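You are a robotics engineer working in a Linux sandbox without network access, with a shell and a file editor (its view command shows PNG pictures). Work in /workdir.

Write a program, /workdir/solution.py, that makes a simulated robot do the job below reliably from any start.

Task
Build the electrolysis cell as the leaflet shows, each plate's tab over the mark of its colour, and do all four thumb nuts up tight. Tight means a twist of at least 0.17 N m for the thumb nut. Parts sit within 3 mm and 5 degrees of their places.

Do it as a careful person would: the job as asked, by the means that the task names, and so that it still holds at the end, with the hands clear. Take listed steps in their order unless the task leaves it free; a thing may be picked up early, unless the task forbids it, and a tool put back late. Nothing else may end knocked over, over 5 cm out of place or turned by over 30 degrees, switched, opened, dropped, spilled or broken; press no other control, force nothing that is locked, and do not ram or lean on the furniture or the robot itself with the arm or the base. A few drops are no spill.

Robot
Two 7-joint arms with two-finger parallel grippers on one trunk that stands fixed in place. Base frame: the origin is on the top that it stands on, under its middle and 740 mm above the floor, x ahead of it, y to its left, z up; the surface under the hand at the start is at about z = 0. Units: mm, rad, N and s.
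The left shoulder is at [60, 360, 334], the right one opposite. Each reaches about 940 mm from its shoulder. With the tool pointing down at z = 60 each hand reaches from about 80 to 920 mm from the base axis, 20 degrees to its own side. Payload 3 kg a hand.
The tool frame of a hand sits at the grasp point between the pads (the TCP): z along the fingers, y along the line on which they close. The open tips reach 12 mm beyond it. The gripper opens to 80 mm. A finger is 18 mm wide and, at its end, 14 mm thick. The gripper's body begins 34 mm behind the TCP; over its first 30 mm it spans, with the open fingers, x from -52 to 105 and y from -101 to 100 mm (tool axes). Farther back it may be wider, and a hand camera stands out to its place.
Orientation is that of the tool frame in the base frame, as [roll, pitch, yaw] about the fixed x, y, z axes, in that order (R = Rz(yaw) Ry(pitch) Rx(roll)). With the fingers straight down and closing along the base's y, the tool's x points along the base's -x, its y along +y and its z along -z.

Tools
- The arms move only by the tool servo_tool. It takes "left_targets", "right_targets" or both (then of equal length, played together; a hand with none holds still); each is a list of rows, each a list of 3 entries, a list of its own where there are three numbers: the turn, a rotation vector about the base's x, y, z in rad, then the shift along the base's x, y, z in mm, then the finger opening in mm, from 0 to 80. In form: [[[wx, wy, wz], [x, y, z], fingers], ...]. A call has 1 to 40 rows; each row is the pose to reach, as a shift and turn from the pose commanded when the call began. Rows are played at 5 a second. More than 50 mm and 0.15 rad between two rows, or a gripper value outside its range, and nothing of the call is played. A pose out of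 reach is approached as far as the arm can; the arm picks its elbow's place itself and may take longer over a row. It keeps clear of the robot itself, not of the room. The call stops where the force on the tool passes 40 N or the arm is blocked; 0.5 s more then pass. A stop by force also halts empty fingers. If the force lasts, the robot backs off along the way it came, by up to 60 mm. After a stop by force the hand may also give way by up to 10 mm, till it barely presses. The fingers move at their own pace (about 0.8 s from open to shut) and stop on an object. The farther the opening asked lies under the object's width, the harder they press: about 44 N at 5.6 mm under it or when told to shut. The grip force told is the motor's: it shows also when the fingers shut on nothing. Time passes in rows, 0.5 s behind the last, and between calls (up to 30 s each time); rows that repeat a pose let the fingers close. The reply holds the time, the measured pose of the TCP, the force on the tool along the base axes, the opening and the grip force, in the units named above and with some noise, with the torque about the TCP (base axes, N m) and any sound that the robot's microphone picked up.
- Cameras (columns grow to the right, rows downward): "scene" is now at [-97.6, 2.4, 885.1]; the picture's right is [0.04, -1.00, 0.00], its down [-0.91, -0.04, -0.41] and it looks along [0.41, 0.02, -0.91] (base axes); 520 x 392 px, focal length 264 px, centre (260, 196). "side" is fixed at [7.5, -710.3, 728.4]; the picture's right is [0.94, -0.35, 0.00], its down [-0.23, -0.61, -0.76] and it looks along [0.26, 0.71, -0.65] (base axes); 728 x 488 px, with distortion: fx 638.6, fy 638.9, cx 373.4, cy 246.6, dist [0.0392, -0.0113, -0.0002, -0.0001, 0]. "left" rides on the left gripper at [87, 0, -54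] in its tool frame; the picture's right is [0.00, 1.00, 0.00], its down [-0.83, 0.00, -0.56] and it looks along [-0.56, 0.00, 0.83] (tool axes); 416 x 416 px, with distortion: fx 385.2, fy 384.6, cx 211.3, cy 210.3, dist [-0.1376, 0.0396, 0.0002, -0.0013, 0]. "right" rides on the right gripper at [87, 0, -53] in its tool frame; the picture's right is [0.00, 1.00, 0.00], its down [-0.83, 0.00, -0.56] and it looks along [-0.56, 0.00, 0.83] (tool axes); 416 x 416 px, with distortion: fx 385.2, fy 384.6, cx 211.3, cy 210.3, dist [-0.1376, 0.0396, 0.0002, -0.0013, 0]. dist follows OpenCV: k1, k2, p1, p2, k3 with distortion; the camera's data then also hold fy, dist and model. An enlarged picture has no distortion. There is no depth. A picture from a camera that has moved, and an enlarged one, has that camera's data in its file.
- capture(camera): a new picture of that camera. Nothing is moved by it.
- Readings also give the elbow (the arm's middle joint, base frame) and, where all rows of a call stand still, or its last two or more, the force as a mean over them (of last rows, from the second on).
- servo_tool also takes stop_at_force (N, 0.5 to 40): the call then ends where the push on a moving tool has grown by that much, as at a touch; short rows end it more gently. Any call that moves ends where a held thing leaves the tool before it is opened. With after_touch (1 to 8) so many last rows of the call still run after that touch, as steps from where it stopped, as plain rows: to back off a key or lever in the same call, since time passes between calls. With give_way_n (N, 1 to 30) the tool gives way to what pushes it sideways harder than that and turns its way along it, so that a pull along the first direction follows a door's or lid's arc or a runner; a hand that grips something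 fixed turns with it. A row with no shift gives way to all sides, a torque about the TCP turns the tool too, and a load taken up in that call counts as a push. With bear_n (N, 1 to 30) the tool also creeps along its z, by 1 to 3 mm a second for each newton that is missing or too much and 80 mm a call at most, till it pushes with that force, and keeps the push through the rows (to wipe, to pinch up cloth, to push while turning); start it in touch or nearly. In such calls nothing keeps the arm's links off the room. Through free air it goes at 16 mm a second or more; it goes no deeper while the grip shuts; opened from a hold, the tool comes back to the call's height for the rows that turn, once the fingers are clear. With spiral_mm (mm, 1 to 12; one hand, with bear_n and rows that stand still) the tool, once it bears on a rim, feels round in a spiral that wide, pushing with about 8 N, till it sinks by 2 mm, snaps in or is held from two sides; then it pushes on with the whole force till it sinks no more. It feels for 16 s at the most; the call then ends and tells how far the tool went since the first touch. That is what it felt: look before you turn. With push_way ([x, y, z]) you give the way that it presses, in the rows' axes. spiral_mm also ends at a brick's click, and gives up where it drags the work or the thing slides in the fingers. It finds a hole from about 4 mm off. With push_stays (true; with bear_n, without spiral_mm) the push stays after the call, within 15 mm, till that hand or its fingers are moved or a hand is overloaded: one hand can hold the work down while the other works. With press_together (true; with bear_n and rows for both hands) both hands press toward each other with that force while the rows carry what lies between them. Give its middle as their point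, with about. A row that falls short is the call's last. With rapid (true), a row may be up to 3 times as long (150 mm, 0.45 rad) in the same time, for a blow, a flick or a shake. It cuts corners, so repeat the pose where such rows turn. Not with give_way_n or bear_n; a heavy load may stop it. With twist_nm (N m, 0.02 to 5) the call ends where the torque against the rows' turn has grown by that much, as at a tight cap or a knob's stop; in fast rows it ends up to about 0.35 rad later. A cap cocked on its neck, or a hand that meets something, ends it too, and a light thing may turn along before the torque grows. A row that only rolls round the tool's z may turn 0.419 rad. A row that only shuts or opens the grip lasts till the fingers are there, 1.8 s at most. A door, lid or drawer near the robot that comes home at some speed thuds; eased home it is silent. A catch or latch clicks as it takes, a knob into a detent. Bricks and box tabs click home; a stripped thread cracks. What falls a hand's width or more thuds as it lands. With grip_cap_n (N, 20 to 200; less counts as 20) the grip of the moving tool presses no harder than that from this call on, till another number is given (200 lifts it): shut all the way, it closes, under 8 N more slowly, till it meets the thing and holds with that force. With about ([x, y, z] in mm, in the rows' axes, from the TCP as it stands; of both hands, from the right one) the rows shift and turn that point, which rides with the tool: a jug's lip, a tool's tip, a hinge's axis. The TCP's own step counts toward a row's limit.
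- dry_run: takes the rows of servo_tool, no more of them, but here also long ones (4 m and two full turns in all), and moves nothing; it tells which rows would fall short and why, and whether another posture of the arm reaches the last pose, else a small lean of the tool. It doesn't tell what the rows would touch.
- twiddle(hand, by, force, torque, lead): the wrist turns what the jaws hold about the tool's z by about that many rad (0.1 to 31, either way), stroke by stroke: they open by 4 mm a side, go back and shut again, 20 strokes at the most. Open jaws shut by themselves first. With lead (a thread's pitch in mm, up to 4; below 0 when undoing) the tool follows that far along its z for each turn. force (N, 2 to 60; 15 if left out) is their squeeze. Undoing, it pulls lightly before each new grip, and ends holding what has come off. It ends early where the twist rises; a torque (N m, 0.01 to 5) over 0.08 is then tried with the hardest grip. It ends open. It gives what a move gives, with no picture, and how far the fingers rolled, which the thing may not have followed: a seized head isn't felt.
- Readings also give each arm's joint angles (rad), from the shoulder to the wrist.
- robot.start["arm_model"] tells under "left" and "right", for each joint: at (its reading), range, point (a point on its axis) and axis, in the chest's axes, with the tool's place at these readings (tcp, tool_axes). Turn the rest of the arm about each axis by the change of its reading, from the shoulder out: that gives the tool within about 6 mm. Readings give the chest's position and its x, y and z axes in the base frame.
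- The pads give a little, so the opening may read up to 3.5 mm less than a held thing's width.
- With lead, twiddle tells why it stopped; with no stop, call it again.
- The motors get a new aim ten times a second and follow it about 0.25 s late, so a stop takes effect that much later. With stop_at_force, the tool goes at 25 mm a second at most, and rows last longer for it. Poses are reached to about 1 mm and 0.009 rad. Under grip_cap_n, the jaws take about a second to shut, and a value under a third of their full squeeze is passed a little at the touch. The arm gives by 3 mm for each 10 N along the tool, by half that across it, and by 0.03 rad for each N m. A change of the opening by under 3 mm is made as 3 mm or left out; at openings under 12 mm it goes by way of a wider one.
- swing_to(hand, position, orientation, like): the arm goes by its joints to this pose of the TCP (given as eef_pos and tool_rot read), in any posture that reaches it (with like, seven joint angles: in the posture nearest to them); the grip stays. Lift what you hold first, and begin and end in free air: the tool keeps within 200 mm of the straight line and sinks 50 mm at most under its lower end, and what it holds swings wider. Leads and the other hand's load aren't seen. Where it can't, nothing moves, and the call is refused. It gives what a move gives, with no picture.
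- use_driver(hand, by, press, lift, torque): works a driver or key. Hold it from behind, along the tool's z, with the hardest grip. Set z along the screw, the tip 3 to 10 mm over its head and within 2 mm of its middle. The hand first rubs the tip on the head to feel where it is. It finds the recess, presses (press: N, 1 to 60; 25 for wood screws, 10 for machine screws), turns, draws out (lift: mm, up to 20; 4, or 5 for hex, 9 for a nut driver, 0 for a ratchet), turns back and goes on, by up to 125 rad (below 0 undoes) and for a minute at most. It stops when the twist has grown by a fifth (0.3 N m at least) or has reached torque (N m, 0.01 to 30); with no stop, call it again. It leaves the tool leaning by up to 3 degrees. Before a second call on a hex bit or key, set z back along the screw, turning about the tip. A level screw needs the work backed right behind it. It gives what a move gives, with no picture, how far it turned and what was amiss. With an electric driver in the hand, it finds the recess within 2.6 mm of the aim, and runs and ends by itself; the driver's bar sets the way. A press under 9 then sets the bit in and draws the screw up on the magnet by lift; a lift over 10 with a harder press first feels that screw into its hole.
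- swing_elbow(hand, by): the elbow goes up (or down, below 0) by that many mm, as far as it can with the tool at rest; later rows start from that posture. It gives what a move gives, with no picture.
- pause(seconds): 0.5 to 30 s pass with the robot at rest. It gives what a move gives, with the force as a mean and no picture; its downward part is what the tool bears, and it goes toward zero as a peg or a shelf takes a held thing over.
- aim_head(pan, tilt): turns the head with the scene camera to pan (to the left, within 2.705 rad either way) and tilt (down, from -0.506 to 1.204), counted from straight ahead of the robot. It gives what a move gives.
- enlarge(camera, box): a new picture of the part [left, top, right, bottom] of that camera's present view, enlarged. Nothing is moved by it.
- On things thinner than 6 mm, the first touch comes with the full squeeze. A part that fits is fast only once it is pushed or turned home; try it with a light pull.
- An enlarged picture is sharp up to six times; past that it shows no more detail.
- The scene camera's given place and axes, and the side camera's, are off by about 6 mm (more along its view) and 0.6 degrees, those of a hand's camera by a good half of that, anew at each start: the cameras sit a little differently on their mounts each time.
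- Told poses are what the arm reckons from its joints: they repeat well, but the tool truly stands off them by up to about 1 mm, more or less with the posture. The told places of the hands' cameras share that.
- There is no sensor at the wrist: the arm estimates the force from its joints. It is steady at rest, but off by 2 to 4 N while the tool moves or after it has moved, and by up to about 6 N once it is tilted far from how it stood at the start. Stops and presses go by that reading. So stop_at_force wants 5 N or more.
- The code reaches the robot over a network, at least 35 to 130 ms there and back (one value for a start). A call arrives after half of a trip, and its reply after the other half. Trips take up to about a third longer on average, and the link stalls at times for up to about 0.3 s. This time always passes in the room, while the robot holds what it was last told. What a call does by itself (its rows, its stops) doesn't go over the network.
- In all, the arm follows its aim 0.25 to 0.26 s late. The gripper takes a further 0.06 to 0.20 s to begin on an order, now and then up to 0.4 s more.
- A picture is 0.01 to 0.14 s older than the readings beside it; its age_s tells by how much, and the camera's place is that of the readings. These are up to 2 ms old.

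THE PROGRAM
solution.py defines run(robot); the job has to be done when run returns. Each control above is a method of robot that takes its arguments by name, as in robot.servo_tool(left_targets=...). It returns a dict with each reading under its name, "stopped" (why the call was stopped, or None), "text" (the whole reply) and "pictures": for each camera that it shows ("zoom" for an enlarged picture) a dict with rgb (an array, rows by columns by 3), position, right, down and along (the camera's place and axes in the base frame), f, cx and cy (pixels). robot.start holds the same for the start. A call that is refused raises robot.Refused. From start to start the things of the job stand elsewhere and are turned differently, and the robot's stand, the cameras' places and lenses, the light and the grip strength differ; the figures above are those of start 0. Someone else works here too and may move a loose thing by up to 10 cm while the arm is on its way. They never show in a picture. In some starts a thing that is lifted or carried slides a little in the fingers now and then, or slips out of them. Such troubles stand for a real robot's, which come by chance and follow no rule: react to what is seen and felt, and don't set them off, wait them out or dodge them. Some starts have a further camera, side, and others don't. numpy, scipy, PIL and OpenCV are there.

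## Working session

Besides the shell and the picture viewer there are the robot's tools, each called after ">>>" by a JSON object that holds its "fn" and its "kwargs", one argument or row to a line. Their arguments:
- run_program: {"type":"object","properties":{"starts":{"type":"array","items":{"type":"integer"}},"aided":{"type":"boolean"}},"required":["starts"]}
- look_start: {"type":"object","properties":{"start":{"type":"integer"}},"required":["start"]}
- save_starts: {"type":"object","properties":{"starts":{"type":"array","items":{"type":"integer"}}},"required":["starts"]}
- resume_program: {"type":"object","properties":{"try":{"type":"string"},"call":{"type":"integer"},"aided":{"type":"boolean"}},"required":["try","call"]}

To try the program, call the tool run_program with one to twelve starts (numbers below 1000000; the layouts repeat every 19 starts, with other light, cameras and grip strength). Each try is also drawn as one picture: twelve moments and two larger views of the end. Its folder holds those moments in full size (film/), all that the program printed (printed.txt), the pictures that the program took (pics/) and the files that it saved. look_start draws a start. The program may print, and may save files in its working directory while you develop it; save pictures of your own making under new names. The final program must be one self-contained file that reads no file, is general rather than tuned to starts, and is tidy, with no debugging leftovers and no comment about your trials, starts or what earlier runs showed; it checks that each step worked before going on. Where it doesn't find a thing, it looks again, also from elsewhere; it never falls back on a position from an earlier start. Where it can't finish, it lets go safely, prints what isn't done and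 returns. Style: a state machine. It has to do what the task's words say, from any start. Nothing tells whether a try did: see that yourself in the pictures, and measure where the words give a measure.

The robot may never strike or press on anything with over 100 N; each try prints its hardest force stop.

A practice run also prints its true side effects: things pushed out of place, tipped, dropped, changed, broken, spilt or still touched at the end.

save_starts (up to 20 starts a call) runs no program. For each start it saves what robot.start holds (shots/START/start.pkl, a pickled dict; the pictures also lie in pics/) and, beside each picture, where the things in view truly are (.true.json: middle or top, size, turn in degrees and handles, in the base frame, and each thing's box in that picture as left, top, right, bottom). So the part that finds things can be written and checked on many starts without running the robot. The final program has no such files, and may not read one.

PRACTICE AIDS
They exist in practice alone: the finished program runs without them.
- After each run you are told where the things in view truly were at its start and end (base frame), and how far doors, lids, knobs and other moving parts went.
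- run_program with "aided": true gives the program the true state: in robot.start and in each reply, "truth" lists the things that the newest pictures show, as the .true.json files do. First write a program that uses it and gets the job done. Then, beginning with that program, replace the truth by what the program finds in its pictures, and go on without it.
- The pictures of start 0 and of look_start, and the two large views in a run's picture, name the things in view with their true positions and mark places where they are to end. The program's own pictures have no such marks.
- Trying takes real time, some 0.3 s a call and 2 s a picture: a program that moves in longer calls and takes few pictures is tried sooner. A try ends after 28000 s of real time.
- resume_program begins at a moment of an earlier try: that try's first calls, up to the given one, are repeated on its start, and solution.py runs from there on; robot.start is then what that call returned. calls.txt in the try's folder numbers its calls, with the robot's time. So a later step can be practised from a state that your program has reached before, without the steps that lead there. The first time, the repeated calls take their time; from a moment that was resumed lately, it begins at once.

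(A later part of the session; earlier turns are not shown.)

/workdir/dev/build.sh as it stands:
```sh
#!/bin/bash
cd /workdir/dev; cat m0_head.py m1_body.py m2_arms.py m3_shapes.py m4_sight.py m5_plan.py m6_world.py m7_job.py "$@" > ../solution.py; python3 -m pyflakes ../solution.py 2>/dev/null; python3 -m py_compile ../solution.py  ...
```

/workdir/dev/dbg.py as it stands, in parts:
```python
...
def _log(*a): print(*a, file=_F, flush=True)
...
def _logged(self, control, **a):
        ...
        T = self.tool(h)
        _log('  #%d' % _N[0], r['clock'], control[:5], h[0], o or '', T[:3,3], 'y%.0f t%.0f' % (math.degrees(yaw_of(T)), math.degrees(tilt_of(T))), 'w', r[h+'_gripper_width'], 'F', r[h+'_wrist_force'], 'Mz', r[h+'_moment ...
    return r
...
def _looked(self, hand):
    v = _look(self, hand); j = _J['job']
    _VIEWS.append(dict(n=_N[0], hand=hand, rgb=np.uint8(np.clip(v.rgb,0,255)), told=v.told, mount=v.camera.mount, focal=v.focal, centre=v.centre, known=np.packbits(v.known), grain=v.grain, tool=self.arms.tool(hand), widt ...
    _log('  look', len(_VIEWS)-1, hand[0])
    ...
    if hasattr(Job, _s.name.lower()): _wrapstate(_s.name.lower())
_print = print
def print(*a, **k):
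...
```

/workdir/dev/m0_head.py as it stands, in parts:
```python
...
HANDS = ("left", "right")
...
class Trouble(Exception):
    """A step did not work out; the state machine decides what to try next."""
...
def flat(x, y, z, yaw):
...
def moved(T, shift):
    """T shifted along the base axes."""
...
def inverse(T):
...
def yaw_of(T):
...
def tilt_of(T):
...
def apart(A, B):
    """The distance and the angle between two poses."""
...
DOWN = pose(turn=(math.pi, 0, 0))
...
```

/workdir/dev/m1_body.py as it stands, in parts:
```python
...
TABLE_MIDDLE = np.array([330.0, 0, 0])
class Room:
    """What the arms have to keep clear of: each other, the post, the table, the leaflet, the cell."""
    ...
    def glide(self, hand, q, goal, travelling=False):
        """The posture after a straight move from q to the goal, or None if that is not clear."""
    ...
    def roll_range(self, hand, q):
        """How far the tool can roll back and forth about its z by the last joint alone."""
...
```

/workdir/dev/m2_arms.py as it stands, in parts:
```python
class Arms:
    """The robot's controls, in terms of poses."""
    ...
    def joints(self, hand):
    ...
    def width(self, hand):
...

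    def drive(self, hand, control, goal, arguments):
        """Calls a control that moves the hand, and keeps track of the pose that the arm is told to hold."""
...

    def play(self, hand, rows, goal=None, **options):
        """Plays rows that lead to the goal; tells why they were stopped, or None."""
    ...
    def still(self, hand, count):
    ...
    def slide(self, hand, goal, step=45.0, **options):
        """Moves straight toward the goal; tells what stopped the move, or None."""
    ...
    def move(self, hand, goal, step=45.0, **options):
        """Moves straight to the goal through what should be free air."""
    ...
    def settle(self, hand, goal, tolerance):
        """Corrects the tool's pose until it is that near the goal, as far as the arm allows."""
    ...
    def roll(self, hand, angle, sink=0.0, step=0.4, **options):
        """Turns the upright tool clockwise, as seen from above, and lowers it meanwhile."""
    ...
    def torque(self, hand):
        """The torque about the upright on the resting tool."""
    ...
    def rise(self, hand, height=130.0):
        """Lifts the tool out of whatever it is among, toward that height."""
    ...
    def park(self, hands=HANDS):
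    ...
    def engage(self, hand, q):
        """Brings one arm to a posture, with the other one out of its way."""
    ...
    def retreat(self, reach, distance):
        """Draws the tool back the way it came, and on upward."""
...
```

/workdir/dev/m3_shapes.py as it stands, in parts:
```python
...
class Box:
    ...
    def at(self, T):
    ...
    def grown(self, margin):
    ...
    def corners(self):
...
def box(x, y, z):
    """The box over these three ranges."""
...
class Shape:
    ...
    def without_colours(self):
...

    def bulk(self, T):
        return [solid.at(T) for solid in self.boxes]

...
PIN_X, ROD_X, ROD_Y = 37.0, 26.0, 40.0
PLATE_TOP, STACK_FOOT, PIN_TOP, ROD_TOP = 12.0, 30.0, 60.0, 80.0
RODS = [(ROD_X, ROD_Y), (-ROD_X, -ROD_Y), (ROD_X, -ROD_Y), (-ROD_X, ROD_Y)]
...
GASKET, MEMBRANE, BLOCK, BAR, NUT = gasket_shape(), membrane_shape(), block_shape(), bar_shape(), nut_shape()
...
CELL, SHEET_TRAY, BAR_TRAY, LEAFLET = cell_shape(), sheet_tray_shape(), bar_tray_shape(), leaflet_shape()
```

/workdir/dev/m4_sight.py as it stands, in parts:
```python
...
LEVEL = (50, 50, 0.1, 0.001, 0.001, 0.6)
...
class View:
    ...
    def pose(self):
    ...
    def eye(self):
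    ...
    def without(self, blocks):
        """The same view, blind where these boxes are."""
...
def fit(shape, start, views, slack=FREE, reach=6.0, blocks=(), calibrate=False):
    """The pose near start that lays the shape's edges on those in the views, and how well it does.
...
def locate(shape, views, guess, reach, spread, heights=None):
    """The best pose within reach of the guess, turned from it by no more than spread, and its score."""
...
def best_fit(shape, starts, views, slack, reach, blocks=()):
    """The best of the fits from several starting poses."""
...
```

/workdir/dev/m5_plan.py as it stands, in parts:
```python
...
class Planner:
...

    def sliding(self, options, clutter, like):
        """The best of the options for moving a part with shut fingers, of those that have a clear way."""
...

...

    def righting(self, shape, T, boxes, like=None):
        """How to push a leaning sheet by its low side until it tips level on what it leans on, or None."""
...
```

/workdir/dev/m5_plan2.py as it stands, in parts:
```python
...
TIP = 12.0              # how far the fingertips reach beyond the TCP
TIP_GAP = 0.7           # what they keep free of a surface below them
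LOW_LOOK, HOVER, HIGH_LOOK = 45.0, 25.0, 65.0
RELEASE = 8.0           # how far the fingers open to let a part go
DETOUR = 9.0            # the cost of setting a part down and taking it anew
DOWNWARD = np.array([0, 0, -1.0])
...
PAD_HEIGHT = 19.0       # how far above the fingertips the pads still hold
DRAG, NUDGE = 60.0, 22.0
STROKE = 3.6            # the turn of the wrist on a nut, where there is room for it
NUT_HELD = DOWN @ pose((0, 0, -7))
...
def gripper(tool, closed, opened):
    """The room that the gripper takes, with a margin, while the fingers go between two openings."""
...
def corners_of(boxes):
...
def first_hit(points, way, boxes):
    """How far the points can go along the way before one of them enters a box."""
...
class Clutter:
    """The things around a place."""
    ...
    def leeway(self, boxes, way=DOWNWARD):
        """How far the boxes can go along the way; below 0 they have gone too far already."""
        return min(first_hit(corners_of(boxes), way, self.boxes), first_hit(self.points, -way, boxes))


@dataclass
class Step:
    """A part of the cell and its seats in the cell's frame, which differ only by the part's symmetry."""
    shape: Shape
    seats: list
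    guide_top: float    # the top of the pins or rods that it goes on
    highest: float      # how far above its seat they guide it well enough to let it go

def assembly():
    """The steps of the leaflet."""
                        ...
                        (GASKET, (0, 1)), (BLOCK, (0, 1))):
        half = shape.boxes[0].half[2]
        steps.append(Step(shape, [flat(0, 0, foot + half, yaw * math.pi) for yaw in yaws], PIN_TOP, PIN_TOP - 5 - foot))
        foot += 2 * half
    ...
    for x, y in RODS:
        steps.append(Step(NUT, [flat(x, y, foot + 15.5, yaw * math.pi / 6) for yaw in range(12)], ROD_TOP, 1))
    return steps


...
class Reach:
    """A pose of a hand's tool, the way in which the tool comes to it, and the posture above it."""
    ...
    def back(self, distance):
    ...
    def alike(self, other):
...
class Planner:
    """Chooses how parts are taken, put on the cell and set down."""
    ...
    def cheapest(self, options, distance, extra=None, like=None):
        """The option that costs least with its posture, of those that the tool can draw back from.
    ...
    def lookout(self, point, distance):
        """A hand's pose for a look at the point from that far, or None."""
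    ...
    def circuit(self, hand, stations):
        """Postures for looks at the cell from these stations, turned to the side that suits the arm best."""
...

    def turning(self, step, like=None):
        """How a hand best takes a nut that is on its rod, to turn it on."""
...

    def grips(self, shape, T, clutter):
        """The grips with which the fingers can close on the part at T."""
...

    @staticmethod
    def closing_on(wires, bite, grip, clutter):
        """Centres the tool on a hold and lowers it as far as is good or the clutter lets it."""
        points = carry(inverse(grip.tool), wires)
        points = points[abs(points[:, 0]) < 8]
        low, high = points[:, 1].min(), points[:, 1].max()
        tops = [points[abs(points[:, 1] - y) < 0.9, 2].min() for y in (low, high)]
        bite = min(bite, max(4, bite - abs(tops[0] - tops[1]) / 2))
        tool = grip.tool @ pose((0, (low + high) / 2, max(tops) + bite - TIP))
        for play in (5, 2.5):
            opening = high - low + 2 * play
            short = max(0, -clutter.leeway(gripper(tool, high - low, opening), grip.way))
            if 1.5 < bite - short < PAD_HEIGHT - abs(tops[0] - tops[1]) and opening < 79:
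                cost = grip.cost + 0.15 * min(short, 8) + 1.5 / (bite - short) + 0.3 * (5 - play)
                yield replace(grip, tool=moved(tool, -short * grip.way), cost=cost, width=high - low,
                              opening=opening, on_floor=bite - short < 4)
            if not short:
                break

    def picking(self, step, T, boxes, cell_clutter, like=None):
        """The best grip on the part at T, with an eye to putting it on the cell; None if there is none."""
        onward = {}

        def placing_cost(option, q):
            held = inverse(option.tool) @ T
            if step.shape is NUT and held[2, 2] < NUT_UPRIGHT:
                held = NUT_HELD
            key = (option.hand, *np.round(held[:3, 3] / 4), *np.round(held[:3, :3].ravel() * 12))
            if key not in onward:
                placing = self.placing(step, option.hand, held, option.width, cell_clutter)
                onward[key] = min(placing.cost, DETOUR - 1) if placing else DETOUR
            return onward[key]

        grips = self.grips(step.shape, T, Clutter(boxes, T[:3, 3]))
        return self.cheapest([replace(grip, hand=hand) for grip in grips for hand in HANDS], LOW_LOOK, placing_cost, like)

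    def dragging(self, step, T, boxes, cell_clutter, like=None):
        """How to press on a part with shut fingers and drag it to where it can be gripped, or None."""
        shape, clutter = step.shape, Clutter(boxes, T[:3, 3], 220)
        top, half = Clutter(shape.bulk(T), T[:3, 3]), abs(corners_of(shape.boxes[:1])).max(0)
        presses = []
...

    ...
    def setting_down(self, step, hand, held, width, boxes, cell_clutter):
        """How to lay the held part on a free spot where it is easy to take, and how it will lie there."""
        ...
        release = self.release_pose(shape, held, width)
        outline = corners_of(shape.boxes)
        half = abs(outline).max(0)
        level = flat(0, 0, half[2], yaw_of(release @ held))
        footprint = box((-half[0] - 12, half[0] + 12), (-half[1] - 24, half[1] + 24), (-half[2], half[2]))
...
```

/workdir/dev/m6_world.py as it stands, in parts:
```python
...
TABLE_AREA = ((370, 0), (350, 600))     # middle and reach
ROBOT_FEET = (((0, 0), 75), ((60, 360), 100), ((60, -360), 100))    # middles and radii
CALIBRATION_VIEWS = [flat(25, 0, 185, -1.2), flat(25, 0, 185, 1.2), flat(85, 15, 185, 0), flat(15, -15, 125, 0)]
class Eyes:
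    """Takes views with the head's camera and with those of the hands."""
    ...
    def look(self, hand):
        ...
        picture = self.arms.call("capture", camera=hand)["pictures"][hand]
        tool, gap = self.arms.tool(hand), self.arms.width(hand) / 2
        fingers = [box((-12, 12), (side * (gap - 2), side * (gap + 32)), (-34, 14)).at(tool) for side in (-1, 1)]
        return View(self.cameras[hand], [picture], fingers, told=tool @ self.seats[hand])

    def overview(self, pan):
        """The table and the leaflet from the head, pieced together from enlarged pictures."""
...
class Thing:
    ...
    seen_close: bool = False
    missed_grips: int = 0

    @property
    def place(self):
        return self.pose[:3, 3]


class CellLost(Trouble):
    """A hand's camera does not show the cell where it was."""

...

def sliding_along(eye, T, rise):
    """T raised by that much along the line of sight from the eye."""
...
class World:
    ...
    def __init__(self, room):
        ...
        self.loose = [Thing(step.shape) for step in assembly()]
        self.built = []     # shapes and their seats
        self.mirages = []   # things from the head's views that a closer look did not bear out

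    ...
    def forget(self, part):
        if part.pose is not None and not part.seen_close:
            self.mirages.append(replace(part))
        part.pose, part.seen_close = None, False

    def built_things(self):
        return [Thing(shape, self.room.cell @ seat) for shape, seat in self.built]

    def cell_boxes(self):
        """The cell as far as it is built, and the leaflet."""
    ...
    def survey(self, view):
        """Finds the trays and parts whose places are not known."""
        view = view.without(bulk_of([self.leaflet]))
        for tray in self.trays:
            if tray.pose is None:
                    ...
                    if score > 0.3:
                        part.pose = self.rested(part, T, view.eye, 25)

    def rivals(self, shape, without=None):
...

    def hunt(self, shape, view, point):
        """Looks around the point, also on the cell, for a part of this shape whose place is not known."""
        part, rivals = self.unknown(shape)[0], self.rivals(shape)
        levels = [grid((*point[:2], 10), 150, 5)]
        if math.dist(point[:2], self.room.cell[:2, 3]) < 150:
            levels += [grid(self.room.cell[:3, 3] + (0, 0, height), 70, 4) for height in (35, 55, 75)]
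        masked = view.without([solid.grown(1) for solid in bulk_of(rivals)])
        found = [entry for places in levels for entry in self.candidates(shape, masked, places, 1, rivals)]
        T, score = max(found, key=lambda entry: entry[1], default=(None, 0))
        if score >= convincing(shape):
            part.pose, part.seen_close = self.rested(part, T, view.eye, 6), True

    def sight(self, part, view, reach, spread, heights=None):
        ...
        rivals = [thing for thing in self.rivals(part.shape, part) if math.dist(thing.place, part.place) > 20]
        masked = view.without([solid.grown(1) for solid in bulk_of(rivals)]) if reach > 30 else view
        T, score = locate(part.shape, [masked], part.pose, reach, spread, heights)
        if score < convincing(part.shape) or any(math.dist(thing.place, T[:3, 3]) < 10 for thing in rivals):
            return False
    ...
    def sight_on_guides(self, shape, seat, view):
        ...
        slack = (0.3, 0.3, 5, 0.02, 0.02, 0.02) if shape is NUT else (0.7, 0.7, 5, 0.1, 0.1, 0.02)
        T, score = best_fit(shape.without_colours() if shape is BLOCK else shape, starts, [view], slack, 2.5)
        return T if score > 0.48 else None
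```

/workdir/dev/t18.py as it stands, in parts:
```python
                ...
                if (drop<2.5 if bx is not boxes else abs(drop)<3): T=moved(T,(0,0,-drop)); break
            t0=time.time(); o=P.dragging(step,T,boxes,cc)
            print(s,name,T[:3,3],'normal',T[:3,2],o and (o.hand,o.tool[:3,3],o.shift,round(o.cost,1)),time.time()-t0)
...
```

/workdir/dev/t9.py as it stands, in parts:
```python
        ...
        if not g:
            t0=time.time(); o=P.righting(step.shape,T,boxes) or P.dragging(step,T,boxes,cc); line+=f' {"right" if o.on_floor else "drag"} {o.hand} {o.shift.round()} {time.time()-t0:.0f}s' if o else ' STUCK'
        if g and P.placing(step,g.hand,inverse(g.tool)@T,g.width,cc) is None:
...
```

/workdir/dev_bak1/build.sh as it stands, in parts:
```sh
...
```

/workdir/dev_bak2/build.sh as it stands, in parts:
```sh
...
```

View /workdir/v/a.png

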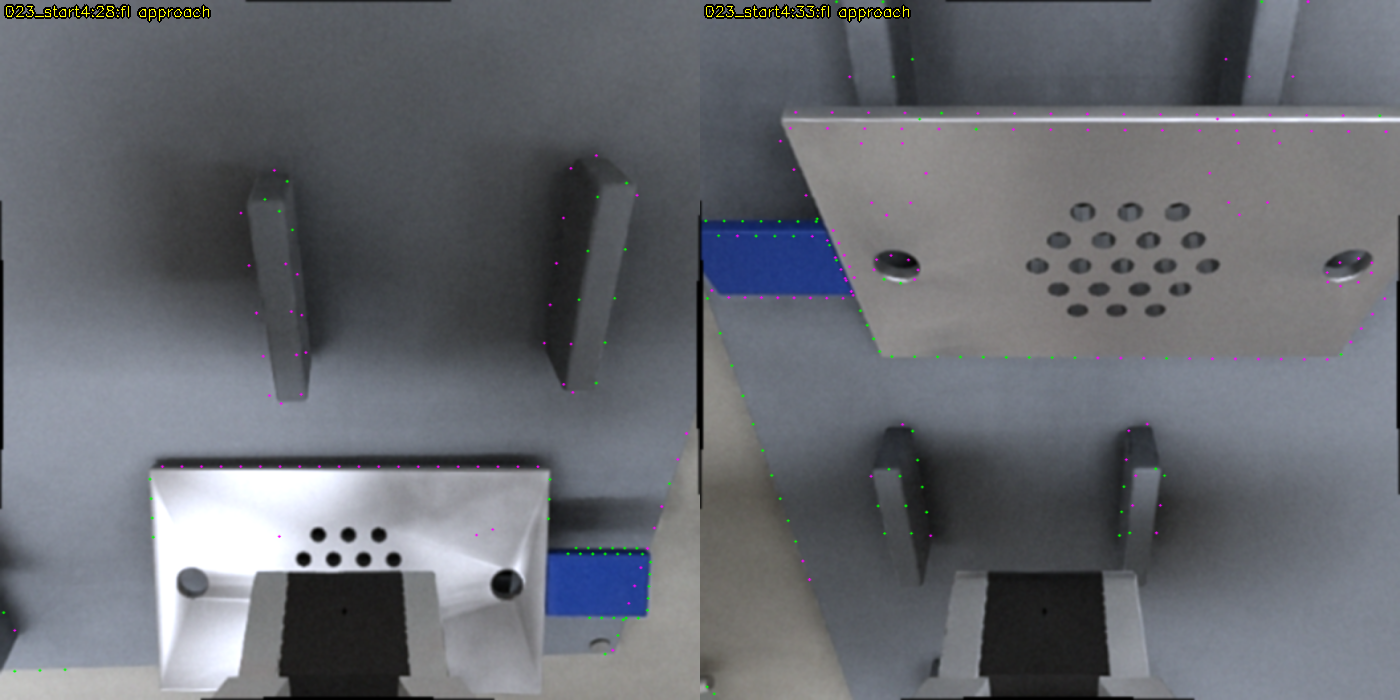

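```bash
cd /workdir/dev; rm m5_plan2.py; python3 - <<'E'
def sub(f,a,b,c=1):
    s=open(f).read(); assert s.count(a)>=1,(f,a); assert c==0 or s.count(a)==c,(f,a,s.count(a)); open(f,'w').write(s.replace(a,b))
def between(f,a,b,new):
    s=open(f).read(); i=s.index(a); j=s.index(b,i); open(f,'w').write(s[:i]+new+s[j:])
f='m5_plan.py'
between(f,'    def sliding(self','    @staticmethod\n    def release_pose','''    @staticmethod
    def drags(shape, T, clutter):
        """The shifts by which the part at T can be dragged, each with the pose and the points for the press.

        A sheet that leans steeply is pressed on its high side, which tips it level on what it leans on.
        """
        if shape.half[1] > 20 and abs(T[2, 1]) > 0.25:
            uphill = np.sign(T[2, 1])
            for length in NUDGES:
                shift = flat(0, 0, 0, yaw_of(T))[:3, 1] * uphill * length
                lying = clutter.resting(shape, moved(T, shift))
                if lying is not None and lying[2, 3] < T[2, 3] + 8:
                    yield shift, moved(lying, -shift), [(x, 0.85 * uphill, 1) for x in (0, -0.3, 0.3)]
        shifts = [flat(0, 0, 0, n * math.tau / 12)[:3, 0] * length for length in DRAGS for n in range(12)]
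        for shift in sorted(shifts, key=lambda s: 2 * np.linalg.norm(s) + math.dist(T[:3, 3] + s, TABLE_MIDDLE)):
            if min(clutter.leeway(shape.bulk(moved(T, n / 5 * shift))) for n in range(1, 6)) > -2.5:
                yield shift, T, [(x, y, 1) for x in (0, -0.7, 0.7) for y in (0, -0.6, 0.6)]

    def dragging(self, step, T, boxes, cell_clutter, like=None):
        """How to press on a part with shut fingers and drag it to where it can be gripped, or None."""
        shape, clutter = step.shape, Clutter(boxes, T[:3, 3], 260)

        def blocked(option, q):
            end = moved(option.tool, option.shift)
            leeway = min(clutter.leeway(gripper(tool, 2, 2)) for tool in (option.tool, end))
            return 0 if leeway > -2 and self.room.glide(option.hand, q, end) is not None else math.inf

        for shift, pressed, points in self.drags(shape, T, clutter):
            lying = clutter.resting(shape, moved(pressed, shift))
            if lying is None or self.picking(step, lying, boxes, cell_clutter) is None:
                continue
            top, options = Clutter(shape.bulk(pressed), T[:3, 3]), []
            for point, n in itertools.product(carry(pressed, shape.half * points), range(12)):
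                tool = flat(*point, n * math.tau / 12) @ DOWN
                tool = moved(tool, (top.leeway(gripper(tool, 2, 2)) + TIP_GAP) * DOWNWARD)
                cost = DETOUR + 0.03 * math.dist(point[:2], T[:2, 3]) + 0.1 * (tool[2, 3] - T[2, 3] - TIP)
                options += [Reach(hand, tool, cost, shift=shift) for hand in HANDS]
            option = self.cheapest(options, LOW_LOOK, blocked, like)
            if option:
                return option
        return None

''')
sub(f,'DRAG, NUDGE = 60.0, 22.0','DRAGS, NUDGES = (60.0, 110.0), (24.0, 16.0, 32.0)')
sub(f,'''        return min(first_hit(corners_of(boxes), way, self.boxes), first_hit(self.points, -way, boxes))
''','''        return min(first_hit(corners_of(boxes), way, self.boxes), first_hit(self.points, -way, boxes))

    def resting(self, shape, T):
        """The level pose in which the shape comes to rest at T's place, or None if it would tip there."""
        level = flat(*T[:3, 3], yaw_of(T))
        level = moved(level, self.leeway(shape.bulk(level)) * DOWNWARD)
        x, y, z = shape.half
        quarters = [box((a * x / 4, a * x), (b * y / 4, b * y), (-z, z)).at(level) for a in (-1, 1) for b in (-1, 1)]
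        return level if all(self.leeway([quarter]) < 4.5 for quarter in quarters) else None
''')
sub(f,'half = shape.boxes[0].half[2]\n        steps','half = shape.half[2]\n        steps')
between(f,'    def turning(self','    def grips(','''    def turning(self, place):
        """How a hand best takes a nut that is on its rod at this place in the cell's frame, to turn it on."""
        tools = [self.room.cell @ flat(*place, n * math.tau / 12) @ inverse(NUT_HELD) for n in range(12)]
        return self.cheapest([Reach(hand, tool, 0.0) for tool in tools for hand in HANDS], HOVER, self.turning_cost)

''')
sub(f,'''        outline = corners_of(shape.boxes)
        half = abs(outline).max(0)
''','''        half = abs(corners_of(shape.boxes)).max(0)
''')
sub('m3_shapes.py','''    def bulk(self, T):
''','''    @property
    def half(self):
        """The half sizes of its main body."""
        return abs(self.boxes[0].corners()).max(0)

    def bulk(self, T):
''')
# world
f='m6_world.py'
sub(f,'ROBOT_FEET = (((0, 0), 75)','ROBOT_FEET = (((0, 0), 55)')
sub(f,'''        tool, gap = self.arms.tool(hand), self.arms.width(hand) / 2
        fingers = [box((-12, 12), (side * (gap - 2), side * (gap + 32)), (-34, 14)).at(tool) for side in (-1, 1)]
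''','''        tool, gap = self.arms.tool(hand), self.arms.width(hand) / 2
        pad = gap + 1.5 if self.arms.squeezing(hand) else gap - 2
        fingers = [box((-12, 12), (side * pad, side * (gap + 32)), (-34, 14)).at(tool) for side in (-1, 1)]
''')
sub('m2_arms.py','''    def drive(self''','''    def squeezing(self, hand):
        """Whether the fingers are shut on something."""
        return self.width(hand) > self.opening[hand] + 4

    def drive(self''')
sub(f,'''    missed_grips: int = 0
''','''    missed_grips: int = 0
    leads: list = field(default_factory=list)   # where to search for it while it is missing
''')
sub(f,'''        self.built = []     # shapes and their seats
''','''        self.built = []     # with their poses in the cell's frame
''')
sub(f,'''        if part.pose is not None and not part.seen_close:
            self.mirages.append(replace(part))
        part.pose, part.seen_close = None, False
''','''        if not part.seen_close:
            self.mirages.append(replace(part))
        part.pose, part.seen_close, part.leads = None, False, [np.r_[part.place[:2], 10]]
''')
sub(f,'return [Thing(shape, self.room.cell @ seat) for shape, seat in self.built]','return [Thing(thing.shape, self.room.cell @ thing.pose) for thing in self.built]')
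sub(f,'''        view = view.without(bulk_of([self.leaflet]))
        for tray''','''        view = view.without([solid.grown(3) for solid in bulk_of([self.leaflet] + self.built_things())])
        for tray''')
sub(f,'''    @staticmethod
    def candidates''','''    def masked(self, view, rivals):
        """The view, blind to the rivals and to the leaflet with its drawings."""
        return view.without([solid.grown(1) for solid in bulk_of(rivals + [self.leaflet])])

    @staticmethod
    def candidates''')
sub(f,'''    def hunt(self, shape, view, point):
        """Looks around the point, also on the cell, for a part of this shape whose place is not known."""
        part, rivals = self.unknown(shape)[0], self.rivals(shape)
''','''    def hunt(self, part, view, point):
        """Looks around the point, also on the cell, for a part whose place is not known."""
        shape, rivals = part.shape, self.rivals(part.shape)
''')
sub(f,'''        masked = view.without([solid.grown(1) for solid in bulk_of(rivals)])
        found''','''        masked = self.masked(view, rivals)
        found''')
sub(f,'''        masked = view.without([solid.grown(1) for solid in bulk_of(rivals)]) if reach > 30 else view
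        T, score = locate(part.shape, [masked], part.pose, reach, spread, heights)
''','''        T, score = locate(part.shape, [self.masked(view, rivals) if reach > 30 else view], part.pose, reach, spread, heights)
''')
sub(f,'best_fit(shape.without_colours() if shape is BLOCK else shape, starts','best_fit(off_the_table(shape), starts')
sub(f,'''def sliding_along(''','''def off_the_table(shape):
    """The shape as it looks before other things: the clear block shows its tint only against the table."""
    return shape.without_colours() if shape is BLOCK else shape


def sliding_along(''')
E
cat > m7_job.py <<'E'


# ---------------------------------------------------------------- the job

TOUCH, BUMP, PUSH = 5.0, 8.0, 12.0      # forces that end a move
NUT_WIDTH, NUT_OPENING = 24.0, 33.0
NUT_TRAVEL = 5.5        # from where a nut rests on its thread to its seat; a turn takes it 1 mm down
NUT_LOOSE = 0.8         # how far above its seat a nut is run down before any is tightened
LIGHT_GRIP, HARD_GRIP = 20, 200
SNUG, TIGHT = 0.08, 0.23    # twists on a nut; the second has a margin over what is asked
TURNS_AT_TIGHTENING = 36
TROUBLES_PER_STEP = 14


class State(Enum):
    CLEAR_VIEW = auto()
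    FIND_CELL = auto()
    CALIBRATE = auto()
    SURVEY = auto()
    SEARCH = auto()
    CHOOSE = auto()
    APPROACH = auto()
    DRAG = auto()
    GRIP = auto()
    CARRY = auto()
    SET_DOWN = auto()
    ALIGN = auto()
    INSERT = auto()
    THREAD = auto()
    REVISIT = auto()
    CHECK = auto()
    RUN_DOWN = auto()
    TIGHTEN = auto()
    RECOVER = auto()
    GIVE_UP = auto()
    FINISH = auto()
    DONE = auto()


class Job:
    """The state machine: each state is the method of its name, which returns the next state."""

    def __init__(self, robot):
        self.room = Room()
        self.arms = Arms(robot, self.room)
        self.eyes, self.world = Eyes(self.arms), World(self.room)
        self.planner = Planner(self.room, self.arms.joints)
        self.todo, self.skipped = assembly(), []
        self.uncalibrated = list(HANDS)
        self.pans = itertools.cycle((0.0, 0.25, -0.25))
        self.overview = None
        self.cell_lost = True
        self.troubles = 0
        self.part = None        # the part that is being worked on
        self.reach = None       # the plan that a hand is following
        self.held = None        # the part's pose in that hand, while it is held
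        self.placed = False     # whether the part was left on the cell and is yet to be checked
        self.nuts = []          # the nuts that are on, in the crosswise order of their rods
        self.tightenings = 0
        self.tight_nuts = 0     # how many nuts in a row were tight at the first try

    @property
    def step(self):
        return self.todo[0]

    @property
    def hand(self):
        return self.reach.hand

    def run(self):
        state = State.CLEAR_VIEW
        while state is not State.DONE and self.troubles < TROUBLES_PER_STEP + 4:
            try:
                state = getattr(self, state.name.lower())()
            except Trouble as trouble:
                print(f"{state.name}: {trouble}")
                self.troubles += 1
                self.cell_lost |= isinstance(trouble, CellLost)
                state = State.RECOVER
        undone = [f"a {step.shape.name} is not on" for step in self.skipped + self.todo]
        if self.tight_nuts < len(RODS):
            undone.append("not all thumb nuts are tight")
        print("Not done: " + "; ".join(undone) if undone else "The cell is built and its four nuts are tight.")

    def onward(self):
        """The state that takes the job up from where it stands."""
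        if self.troubles >= TROUBLES_PER_STEP:
            return State.GIVE_UP
        if self.cell_lost:
            return State.FIND_CELL
        if self.uncalibrated:
            return State.CALIBRATE
        if self.holding():
            return State.CARRY
        if self.placed:
            return State.REVISIT
        if self.todo:
            return State.CHOOSE
        if any(self.height_of(nut) > NUT_LOOSE + 0.1 for nut in self.nuts):
            return State.RUN_DOWN
        unfinished = self.tight_nuts < len(self.nuts) and self.tightenings < TURNS_AT_TIGHTENING
        return State.TIGHTEN if unfinished else State.FINISH

    # -- finding things

    def clear_view(self):
        """Draws both hands back and up from where they start."""
        for hand in HANDS:
            self.arms.slide(hand, moved(self.arms.tool(hand), (-100, 0, 120)))
        return self.onward()

    def find_cell(self):
        self.overview = self.eyes.overview(next(self.pans))
        self.world.find_cell(self.overview)
        self.cell_lost = False
        return self.onward()

    def calibrate(self):
        """Fits each hand camera's mount, and the head camera's, to the cell's base."""
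        hand, rough = self.uncalibrated[0], self.room.cell
        views = []
        for q in self.planner.circuit(hand, CALIBRATION_VIEWS):
            self.arms.engage(hand, q)
            views.append(self.eyes.look(hand))
        T, _ = locate(CELL, views, rough, 24, 0.12)
        for reach in (8, 3):
            T, score = fit(CELL, flat(*T[:2, 3], 0, yaw_of(T)), views, LEVEL, reach, calibrate=True)
        if score < 0.5:
            views[0].camera.mount = np.eye(4)
            raise CellLost(f"the {hand} camera does not show the cell where the head's camera did")
        self.room.cell = flat(*T[:2, 3], 0, yaw_of(T))
        shift = (self.room.cell - rough)[:3, 3]
        if np.linalg.norm(shift) < 25:
            self.overview.camera.mount = inverse(self.overview.told) @ moved(self.overview.pose, shift)
            self.world.leaflet.pose = self.room.leaflet = moved(self.room.leaflet, shift)
        self.uncalibrated.pop(0)
        if not self.uncalibrated:
            self.world.survey(self.overview)
        return self.onward()

    def survey(self):
        """Looks over the table from the head; should that not do, the hands will search all of it."""
        self.troubles += 2
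        self.world.survey(self.eyes.overview(next(self.pans)))
        for part in self.world.unknown(self.step.shape)[:1]:
            part.leads = sorted(table_places(10, 170), key=lambda place: math.dist(place, self.room.cell[:3, 3]))
        return self.onward()

    def look_out(self, point, distance):
        """Brings a hand to where its camera shows the point, from another side than before."""
        self.reach = self.planner.lookout(point, distance)
        if self.reach:
            self.arms.engage(self.hand, self.reach.high)
        return self.reach is not None

    def search(self):
        """Looks with a hand's camera at the next place where the missing part may lie."""
        point = self.part.leads.pop(0)
        if self.look_out(point, 240):
            self.world.hunt(self.part, self.eyes.look(self.hand), point)
        return self.onward()

    def sight_part(self):
        if not self.world.sight_around(self.part, self.eyes.look(self.hand)):
            self.world.forget(self.part)
            raise Trouble(f"the {self.part.shape.name} is not where it was")

    # -- taking a part

    def plan_taking(self, part, like=None):
        """A grip on the part or, if there is none that works, a way to drag it to where there is."""
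        situation = (self.step, part.pose, self.world.boxes(part), self.world.cell_clutter(), like)
        grip = self.planner.picking(*situation)
        if grip and (part.missed_grips < 2 or self.world.on_cell(part.pose)):
            return grip
        return self.planner.dragging(*situation) or grip

    def choose(self):
        """Picks the part for the next step; a part that has gone missing is searched for first."""
        self.part = next((part for part in self.world.unknown(self.step.shape) if part.leads), None)
        if self.part:
            return State.SEARCH
        plans = [(self.plan_taking(part), part) for part in self.world.known() if part.shape is self.step.shape]
        if not plans:
            return State.SURVEY
        self.reach, self.part = min(plans, key=lambda plan: plan[0].cost if plan[0] else math.inf)
        if self.reach is None:
            self.world.forget(self.part)
            raise Trouble(f"there is no way to take the {self.part.shape.name} as it seems to lie")
        return State.APPROACH

    def approach(self):
        """Looks from above and again from close by, until the plan holds."""
        for _ in range(5):
            self.arms.engage(self.hand, self.reach.high)
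            self.sight_part()
            earlier, self.reach = self.reach, self.plan_taking(self.part, self.reach)
            if self.reach is None:
                return State.CHOOSE
            if not self.reach.alike(earlier):
                continue
            self.arms.fingers(self.hand, self.reach.opening)
            self.arms.move(self.hand, self.reach.back(LOW_LOOK), step=25, stop_at_force=PUSH)
            self.sight_part()
            earlier, self.reach = self.reach, self.plan_taking(self.part, self.reach)
            if self.reach and self.reach.alike(earlier):
                return State.GRIP if self.reach.shift is None else State.DRAG
            self.arms.retreat(earlier, 5)
            if self.reach is None:
                return State.CHOOSE
        raise Trouble(f"no plan for taking the {self.part.shape.name} holds")

    def lower_fingers(self):
        """Brings the fingers to where the plan wants them; a floor or a top under them is felt for."""
        arms, hand, plan = self.arms, self.hand, self.reach
        if abs(arms.opening[hand] - plan.opening) > 2:
            arms.fingers(hand, plan.opening)
        arms.move(hand, plan.back(LOW_LOOK - 10))
        arms.move(hand, plan.back(16), step=10, stop_at_force=BUMP)
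        arms.settle(hand, plan.back(16), 0.6)
        feeling = plan.on_floor or plan.shift is not None
        if arms.slide(hand, plan.back(-3 if feeling else 0), step=2 if feeling else 4, stop_at_force=TOUCH):
            if (plan.tool - arms.tool(hand))[:3, 3] @ plan.way > (1.8 if plan.on_floor else 4):
                raise Trouble(f"the fingers met something on their way to the {self.part.shape.name}")
            if plan.shift is None:
                arms.move(hand, moved(arms.tool(hand), -TIP_GAP * plan.way))

    def drag(self):
        """Presses on a part with shut fingers and drags it."""
        arms, hand, part = self.arms, self.hand, self.part
        self.troubles += 1
        self.lower_fingers()
        start = arms.aim[hand]
        arms.slide(hand, moved(start, self.reach.shift), step=3, bear_n=TOUCH)
        part.pose, part.missed_grips = moved(part.pose, (arms.tool(hand) - start)[:3, 3]), 0
        arms.move(hand, moved(arms.tool(hand), (0, 0, LOW_LOOK)), step=12)
        arms.rise(hand)
        self.sight_part()
        return self.onward()

    def grip(self):
        arms, hand, part = self.arms, self.hand, self.part
        part.missed_grips += 1
        self.lower_fingers()
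        arms.fingers(hand, 0, grip_cap_n=part.shape.squeeze)
        self.held = inverse(arms.tool(hand)) @ part.pose
        self.check_width()
        if self.fast_on_cell():
            self.troubles += 1
            return self.leave_on_cell()
        arms.move(hand, moved(arms.aim[hand], -15 * self.reach.way), step=5)
        arms.retreat(self.reach, LOW_LOOK - 15)
        self.check_width()
        part.missed_grips = 0
        return State.CARRY

    def holding(self):
        return self.held is not None and -7 < self.arms.width(self.hand) - self.reach.width < 5

    def check_width(self):
        if not self.holding():
            raise Trouble(f"the fingers do not hold the {self.part.shape.name}")

    def held_pose(self):
        return self.arms.tool(self.hand) @ self.held

    def let_go(self, T):
        self.part.pose, self.held, self.room.load = T, None, np.zeros((0, 3))
        self.arms.fingers(self.hand, self.reach.width + RELEASE)

    # -- putting it on

    def sight_held(self, view):
        """Measures the part's pose in the fingers; tells whether the view shows it there."""
        self.check_width()
        shape, tool = off_the_table(self.part.shape), self.arms.tool(self.hand)
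        closing = abs(self.held[1, :3])
        slack = (*(3 - 2 * closing), *((0.02, 0.02, 0.01) if shape is NUT else 0.04 + 0.06 * closing))
        starts = [tool @ pose((x, 0, z)) @ self.held for x in (-6, -3, 0, 3, 6) for z in (-3, 0, 3)]
        T, score = best_fit(shape, starts, [view], slack, 2.5)
        if score < 0.3:
            T, score = max((T, score), locate(shape, [view], self.held_pose(), 24, 0.2), key=lambda found: found[1])
        if score >= 0.25:
            self.held = inverse(tool) @ T
        self.room.load = corners_of(shape.bulk(self.held))
        return score >= 0.25

    def plan_placing(self, like=None):
        return self.planner.placing(self.step, self.hand, self.held, self.reach.width, self.world.cell_clutter(), like)

    def carry(self):
        self.sight_held(self.eyes.look(self.hand))
        placing = self.plan_placing()
        if placing is None:
            return State.SET_DOWN
        self.reach = placing
        self.arms.engage(self.hand, placing.high)
        return State.ALIGN

    def lay_down(self):
        arms, hand = self.arms, self.hand
        arms.rise(hand)
        self.reach, lying = self.planner.setting_down(self.step, hand, self.held, self.reach.width,
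                                                      self.world.boxes(self.part), self.world.cell_clutter())
        arms.engage(hand, self.reach.high)
        arms.move(hand, self.reach.back(LOW_LOOK), step=25)
        arms.slide(hand, self.reach.back(12), step=10, stop_at_force=BUMP)
        arms.slide(hand, self.reach.back(-3), step=3, stop_at_force=TOUCH)
        self.let_go(lying)
        arms.retreat(self.reach, LOW_LOOK)

    def set_down(self):
        """Lays the part on a free spot, to take it anew."""
        self.troubles += 1
        self.lay_down()
        self.sight_part()
        return self.onward()

    def height_over_seat(self):
        return self.held_pose()[2, 3] - self.step.seats[0][2, 3]

    def over_guides(self, gap):
        """The tool's pose with the part that far above the tops of its pins or rods."""
        lowest = corners_of(self.part.shape.bulk(self.reach.tool @ self.held))[:, 2].min()
        return self.reach.back(self.step.guide_top + gap - lowest)

    def nearest_seat(self, T):
        return min(self.step.seats, key=lambda seat: apart(self.room.cell @ seat, T)[1])

    def over_seat(self, T, tolerance):
        return math.dist(T[:2, 3], (self.room.cell @ self.step.seats[0])[:2, 3]) < tolerance

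    def align(self):
        """Sees the part and the cell in one picture, and brings the one over the other."""
        arms, hand = self.arms, self.hand
        for _ in range(6):
            view = self.eyes.look(hand)
            seen = self.sight_held(view)
            self.world.sight_cell(view, self.part.shape.bulk(self.held_pose()))
            earlier, placing = self.reach, self.plan_placing(self.reach)
            if placing is None or not placing.alike(earlier):
                arms.retreat(earlier, 5)
                self.troubles += 0.5
                return self.onward()
            self.reach = placing
            hover = self.over_guides(7 if seen else 20)
            distance, angle = apart(arms.tool(hand), hover)
            if distance < 2.5 and angle < 0.03:
                return State.SET_DOWN if not seen else State.THREAD if self.part.shape is NUT else State.INSERT
            if distance > 30:
                arms.slide(hand, moved(hover, (0, 0, 25)), step=25)
            arms.move(hand, hover, step=10, stop_at_force=BUMP)
        raise Trouble(f"the {self.part.shape.name} does not line up with the cell")

    def fast_on_cell(self):
        """Whether the held part is on its pins or rods and withstands a light pull."""
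        T = self.held_pose()
        if not self.over_seat(T, 8) or T[2, 3] > self.step.guide_top + self.part.shape.half[2] + 3:
            return False
        pulled = moved(self.arms.aim[self.hand], (0, 0, 8))
        return self.arms.slide(self.hand, pulled, step=0.7, stop_at_force=PUSH - 1) is not None

    def finish_step(self, T):
        """Counts the part as built in, at the pose T in the cell's frame."""
        self.world.loose.remove(self.part)
        self.world.built.append(Thing(self.todo.pop(0).shape, T))
        self.nuts = [thing for thing in self.world.built if thing.shape is NUT]
        self.part, self.placed, self.troubles, self.planner.failed = None, False, 0, []

    def leave_on_cell(self, turned=0.0):
        """Lets go of the part. A nut is only left once its thread holds it; other parts are looked at next."""
        seat = self.nearest_seat(self.held_pose())
        self.placed = True
        self.let_go(self.room.cell @ seat)
        if self.part.shape is NUT:
            self.finish_step(moved(seat, (0, 0, NUT_TRAVEL - turned / math.tau)))
        self.arms.retreat(self.reach, HOVER)
        return State.CHECK if self.placed else self.onward()

    def insert(self):
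        arms, hand, step = self.arms, self.hand, self.step
        arms.settle(hand, self.over_guides(3), 0.35)
        to_the_seat = (self.reach.tool @ self.held)[2, 3] - step.seats[0][2, 3] < 1
        arms.slide(hand, self.reach.back(-1.5 if to_the_seat else 0), step=3, stop_at_force=PUSH)
        if self.height_over_seat() > step.highest + 1:
            arms.play(hand, arms.still(hand, 2), bear_n=PUSH, spiral_mm=4, push_way=[0, 0, -1])
        if self.height_over_seat() > step.highest + 1:
            raise Trouble(f"the {step.shape.name} does not go on")
        return self.leave_on_cell()

    def stroke_length(self):
        return float(np.clip(self.room.roll_range(self.hand, self.arms.joints(self.hand))[1], 1.0, STROKE))

    def thread(self):
        """Lowers the nut on to its rod, gives it a first turn and tries whether the thread has taken it."""
        arms, hand = self.arms, self.hand
        arms.settle(hand, self.over_guides(2), 0.3)
        arms.slide(hand, self.reach.back(NUT_TRAVEL - 2), step=1.5, stop_at_force=TOUCH)
        if self.height_over_seat() > NUT_TRAVEL + 1.5:
            arms.play(hand, arms.still(hand, 2), bear_n=BUMP, spiral_mm=3, push_way=[0, 0, -1])
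        angle, axis = self.stroke_length(), (self.held_pose() - arms.tool(hand))[:3, 3]
        arms.roll(hand, angle, step=0.14, bear_n=TOUCH, about=axis.tolist())
        if not self.fast_on_cell():
            raise Trouble("the thread has not taken the thumb nut")
        return self.leave_on_cell(angle)

    def revisit(self):
        if not self.look_out((self.room.cell @ self.step.seats[0])[:3, 3], 170):
            raise Trouble("no hand can look at the cell")
        return State.CHECK

    def check(self):
        """Sees whether the part lies on its seat; if it is not there or hangs higher, it is taken anew."""
        view, part = self.eyes.look(self.hand), self.part
        seat = self.nearest_seat(part.pose)
        self.world.sight_cell(view, part.shape.bulk(part.pose))
        T, self.placed = self.world.sight_on_guides(part.shape, seat, view), False
        if T is None:
            self.world.forget(part)
            raise Trouble(f"the {part.shape.name} is not on the cell")
        part.pose = T
        if part.shape is NUT or T[2, 3] > seat[2, 3] + 2.5 or tilt_of(T) > 0.085:
            raise Trouble(f"the {part.shape.name} does not lie on its seat")
        self.finish_step(seat)
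        return self.onward()

    # -- turning the nuts

    @staticmethod
    def height_of(nut):
        return nut.place[2] - NUT_SEAT

    def around(self, nut):
        """The tool's pose with the fingers around a nut that is on its rod."""
        return flat(*carry(self.room.cell, nut.place), yaw_of(self.reach.tool)) @ inverse(NUT_HELD)

    def reach_nut(self, nut):
        arms = self.arms
        self.reach = self.planner.turning(nut.place)
        if self.reach is None:
            raise Trouble("no hand can turn the thumb nut")
        arms.engage(self.hand, self.reach.high)
        if abs(arms.opening[self.hand] - NUT_OPENING) > 2:
            arms.fingers(self.hand, NUT_OPENING)
        arms.move(self.hand, self.reach.back(HOVER + 10), step=25)
        self.world.sight_cell(self.eyes.look(self.hand))
        arms.settle(self.hand, moved(self.around(nut), (0, 0, HOVER - 5)), 1.0)
        arms.move(self.hand, self.around(nut), step=5, stop_at_force=BUMP)

    def stroke(self, nut, angle, squeeze):
        """Turns the nut on by a stroke of the wrist; tells the twist that letting go then takes off the tool."""
        arms, hand = self.arms, self.hand
        arms.settle(hand, self.around(nut), 0.4)
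        arms.fingers(hand, 0, grip_cap_n=squeeze)
        if abs(arms.width(hand) - NUT_WIDTH) > 4:
            raise Trouble("the fingers do not find the thumb nut on its rod")
        arms.roll(hand, angle, sink=angle / math.tau)
        nut.pose[2, 3] = max(NUT_SEAT - 1, nut.pose[2, 3] - angle / math.tau)
        loaded = arms.torque(hand)
        arms.fingers(hand, NUT_OPENING)
        twist = loaded - arms.torque(hand)
        arms.roll(hand, -angle)
        return twist

    def run_down(self):
        """Turns the highest nut down until it is just short of its bar."""
        nut = max(self.nuts, key=self.height_of)
        self.reach_nut(nut)
        longest = self.stroke_length()
        while self.height_of(nut) > NUT_LOOSE + 0.1:
            self.stroke(nut, min(longest, math.tau * (self.height_of(nut) - NUT_LOOSE)), LIGHT_GRIP)
        self.arms.retreat(self.reach, HOVER)
        return self.onward()

    def tighten(self):
        """Tightens the nuts crosswise and by degrees, going round until each is tight at the first try."""
        nut = self.nuts[self.tightenings % len(self.nuts)]
        self.reach_nut(nut)
        longest, turned = self.stroke_length(), 1.0
        twist = self.stroke(nut, turned, HARD_GRIP)
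        self.tight_nuts = self.tight_nuts + 1 if twist >= TIGHT else 0
        while twist < TIGHT and turned < 4.5:
            angle = min(longest, STROKE if twist < SNUG else STROKE / 2)
            twist, turned = self.stroke(nut, angle, HARD_GRIP), turned + angle
        self.tightenings += 1
        self.arms.retreat(self.reach, HOVER)
        return self.onward()

    # -- when something goes wrong

    def recover(self):
        """Accounts for a part that has left the fingers or is fast on the cell, and lifts the hands clear."""
        arms = self.arms
        if self.reach:
            self.planner.failed.append(self.reach)
        if self.holding():
            if self.fast_on_cell():
                return self.leave_on_cell()
        elif self.held is not None:
            self.let_go(self.held_pose())
            self.placed = self.over_seat(self.part.pose, 15)
            if not self.placed:
                self.world.forget(self.part)
        for hand in HANDS:
            if arms.squeezing(hand) and not self.holding():
                arms.fingers(hand, arms.width(hand) + RELEASE)
            arms.rise(hand)
        return self.onward()

    def give_up(self):
        """Puts down what is held and leaves the step undone, and with it those that build on it."""
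        if self.holding():
            try:
                self.lay_down()
            except Trouble:
                tool = self.arms.tool(self.hand)
                self.arms.slide(self.hand, moved(tool, tool[2, 3] * DOWNWARD), step=10, stop_at_force=TOUCH)
                self.let_go(None)
        if not self.todo or self.step.shape is not NUT:
            return State.FINISH
        self.skipped.append(self.todo.pop(0))
        self.held, self.placed, self.troubles = None, False, 0
        return State.RECOVER

    def finish(self):
        self.arms.park()
        return State.DONE


def run(robot):
    Job(robot).run()
E
python3 - <<'E'
def sub(f,a,b,c=1):
    s=open(f).read(); assert s.count(a)>=1,(f,a); assert c==0 or s.count(a)==c,(f,a,s.count(a)); open(f,'w').write(s.replace(a,b))
sub('m5_plan.py','[flat(x, y, foot + 15.5, yaw * math.pi / 6)','[flat(x, y, NUT_SEAT, yaw * math.pi / 6)')
sub('m3_shapes.py','PLATE_TOP, STACK_FOOT, PIN_TOP, ROD_TOP = 12.0, 30.0, 60.0, 80.0','PLATE_TOP, STACK_FOOT, PIN_TOP, ROD_TOP, NUT_SEAT = 12.0, 30.0, 60.0, 80.0, 79.5')
sub('m6_world.py','''    def cell_boxes(self):''','''    def on_cell(self, T):
        return math.dist(T[:2, 3], self.room.cell[:2, 3]) < 60 and T[2, 3] > STACK_FOOT

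    def cell_boxes(self):''')
sub('m6_world.py','''            part.pose, part.seen_close = self.rested(part, T, view.eye, 6), True
''','''            part.pose, part.seen_close, part.leads = self.rested(part, T, view.eye, 6), True, []
''')
sub('m6_world.py','''                        part.pose = self.rested(part, T, view.eye, 25)
''','''                        part.pose, part.leads = self.rested(part, T, view.eye, 25), []
''')
sub('dbg.py','built=[(s.name,T) for s,T in j.world.built]','built=[(t.shape.name,t.pose.copy()) for t in j.world.built]')
sub('dbg.py','_print = print','''_stroke = Job.stroke
def _stroked(self, nut, angle, squeeze):
    t = _stroke(self, nut, angle, squeeze); _log('   STROKE nut', [n is nut for n in self.nuts].index(True), 'a%.1f twist %.2f h%.2f' % (angle, t, self.height_of(nut))); return t
Job.stroke = _stroked
_print = print''')
sub('dbg.py',"'w', r[h+'_gripper_width'],","'w', r[h+'_gripper_width'], 'g', r[h+'_gripper_force'],")
sub('sm.py',"'SHIFT'","'DRAG'")
sub('t9.py','o=P.righting(step.shape,T,boxes) or P.dragging(step,T,boxes,cc)','o=P.dragging(step,T,boxes,cc)')
sub('t9.py','{"right" if o.on_floor else "drag"} {o.hand}','drag {o.tool[:3,3].round()} {o.hand}')
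E
./build.sh dbg.py; python3 t9.py 3 4 13
```

```text
2307 ../solution.py
3 gask/14:l3.4w56t14f(6s) memb:l2.7w56f(1s) cath:r3.4w56f(1s) gask/26:r3.7w29t26(1s) top :NONE[ 154. -234.    9.](1s) drag [ 167. -223.   30.] left [52. 30.  0.] 2s
4 memb:l2.7w56f(1s) cath/27:NONE[286. 315.  19.](2s) drag [262. 316.  33.] right [-24.   1.  -0.] 1s gask/21:l3.6w29t21(1s) top :r4.4w56t11(1s) clam/8:l1.5w16t8(1s)
13 memb/23:NONE[385. 353.  18.](1s) drag [361. 352.  34.] right [-24.  -1.  -0.] 1s thum:l3.2w24f(4s) thum:l10.5w24t11(2s)->[330.  -0.   7.]t11(3s)
```

```bash
cd /workdir/dev; python3 - <<'E'
def sub(f,a,b,c=1):
    s=open(f).read(); assert s.count(a)>=1,(f,a); assert c==0 or s.count(a)==c,(f,a,s.count(a)); open(f,'w').write(s.replace(a,b))
f='m7_job.py'
sub(f,'''        for part in self.world.unknown(self.step.shape)[:1]:
            part.leads = sorted(table_places(10, 170), key=lambda place: math.dist(place, self.room.cell[:3, 3]))
''','''        if not any(part.shape is self.step.shape for part in self.world.known()):
            places = sorted(table_places(10, 170), key=lambda place: math.dist(place, self.room.cell[:3, 3]))
            self.world.unknown(self.step.shape)[0].leads = places
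''')
sub(f,'self.part.shape.half[2] + 3:','self.part.shape.half[2] + 6:')
sub(f,'self.troubles += 0.5','self.troubles += 1')
sub(f,'''        self.tight_nuts = self.tight_nuts + 1 if twist >= TIGHT else 0
''','''        self.tight_nuts = self.tight_nuts + 1 if twist >= TIGHT else 0
        self.tightenings, self.troubles = self.tightenings + 1, 0
''')
sub(f,'''        self.tightenings += 1
        self.arms.retreat''','''        self.arms.retreat''')
E
./build.sh dbg.py
```

```text
2308 ../solution.py
```

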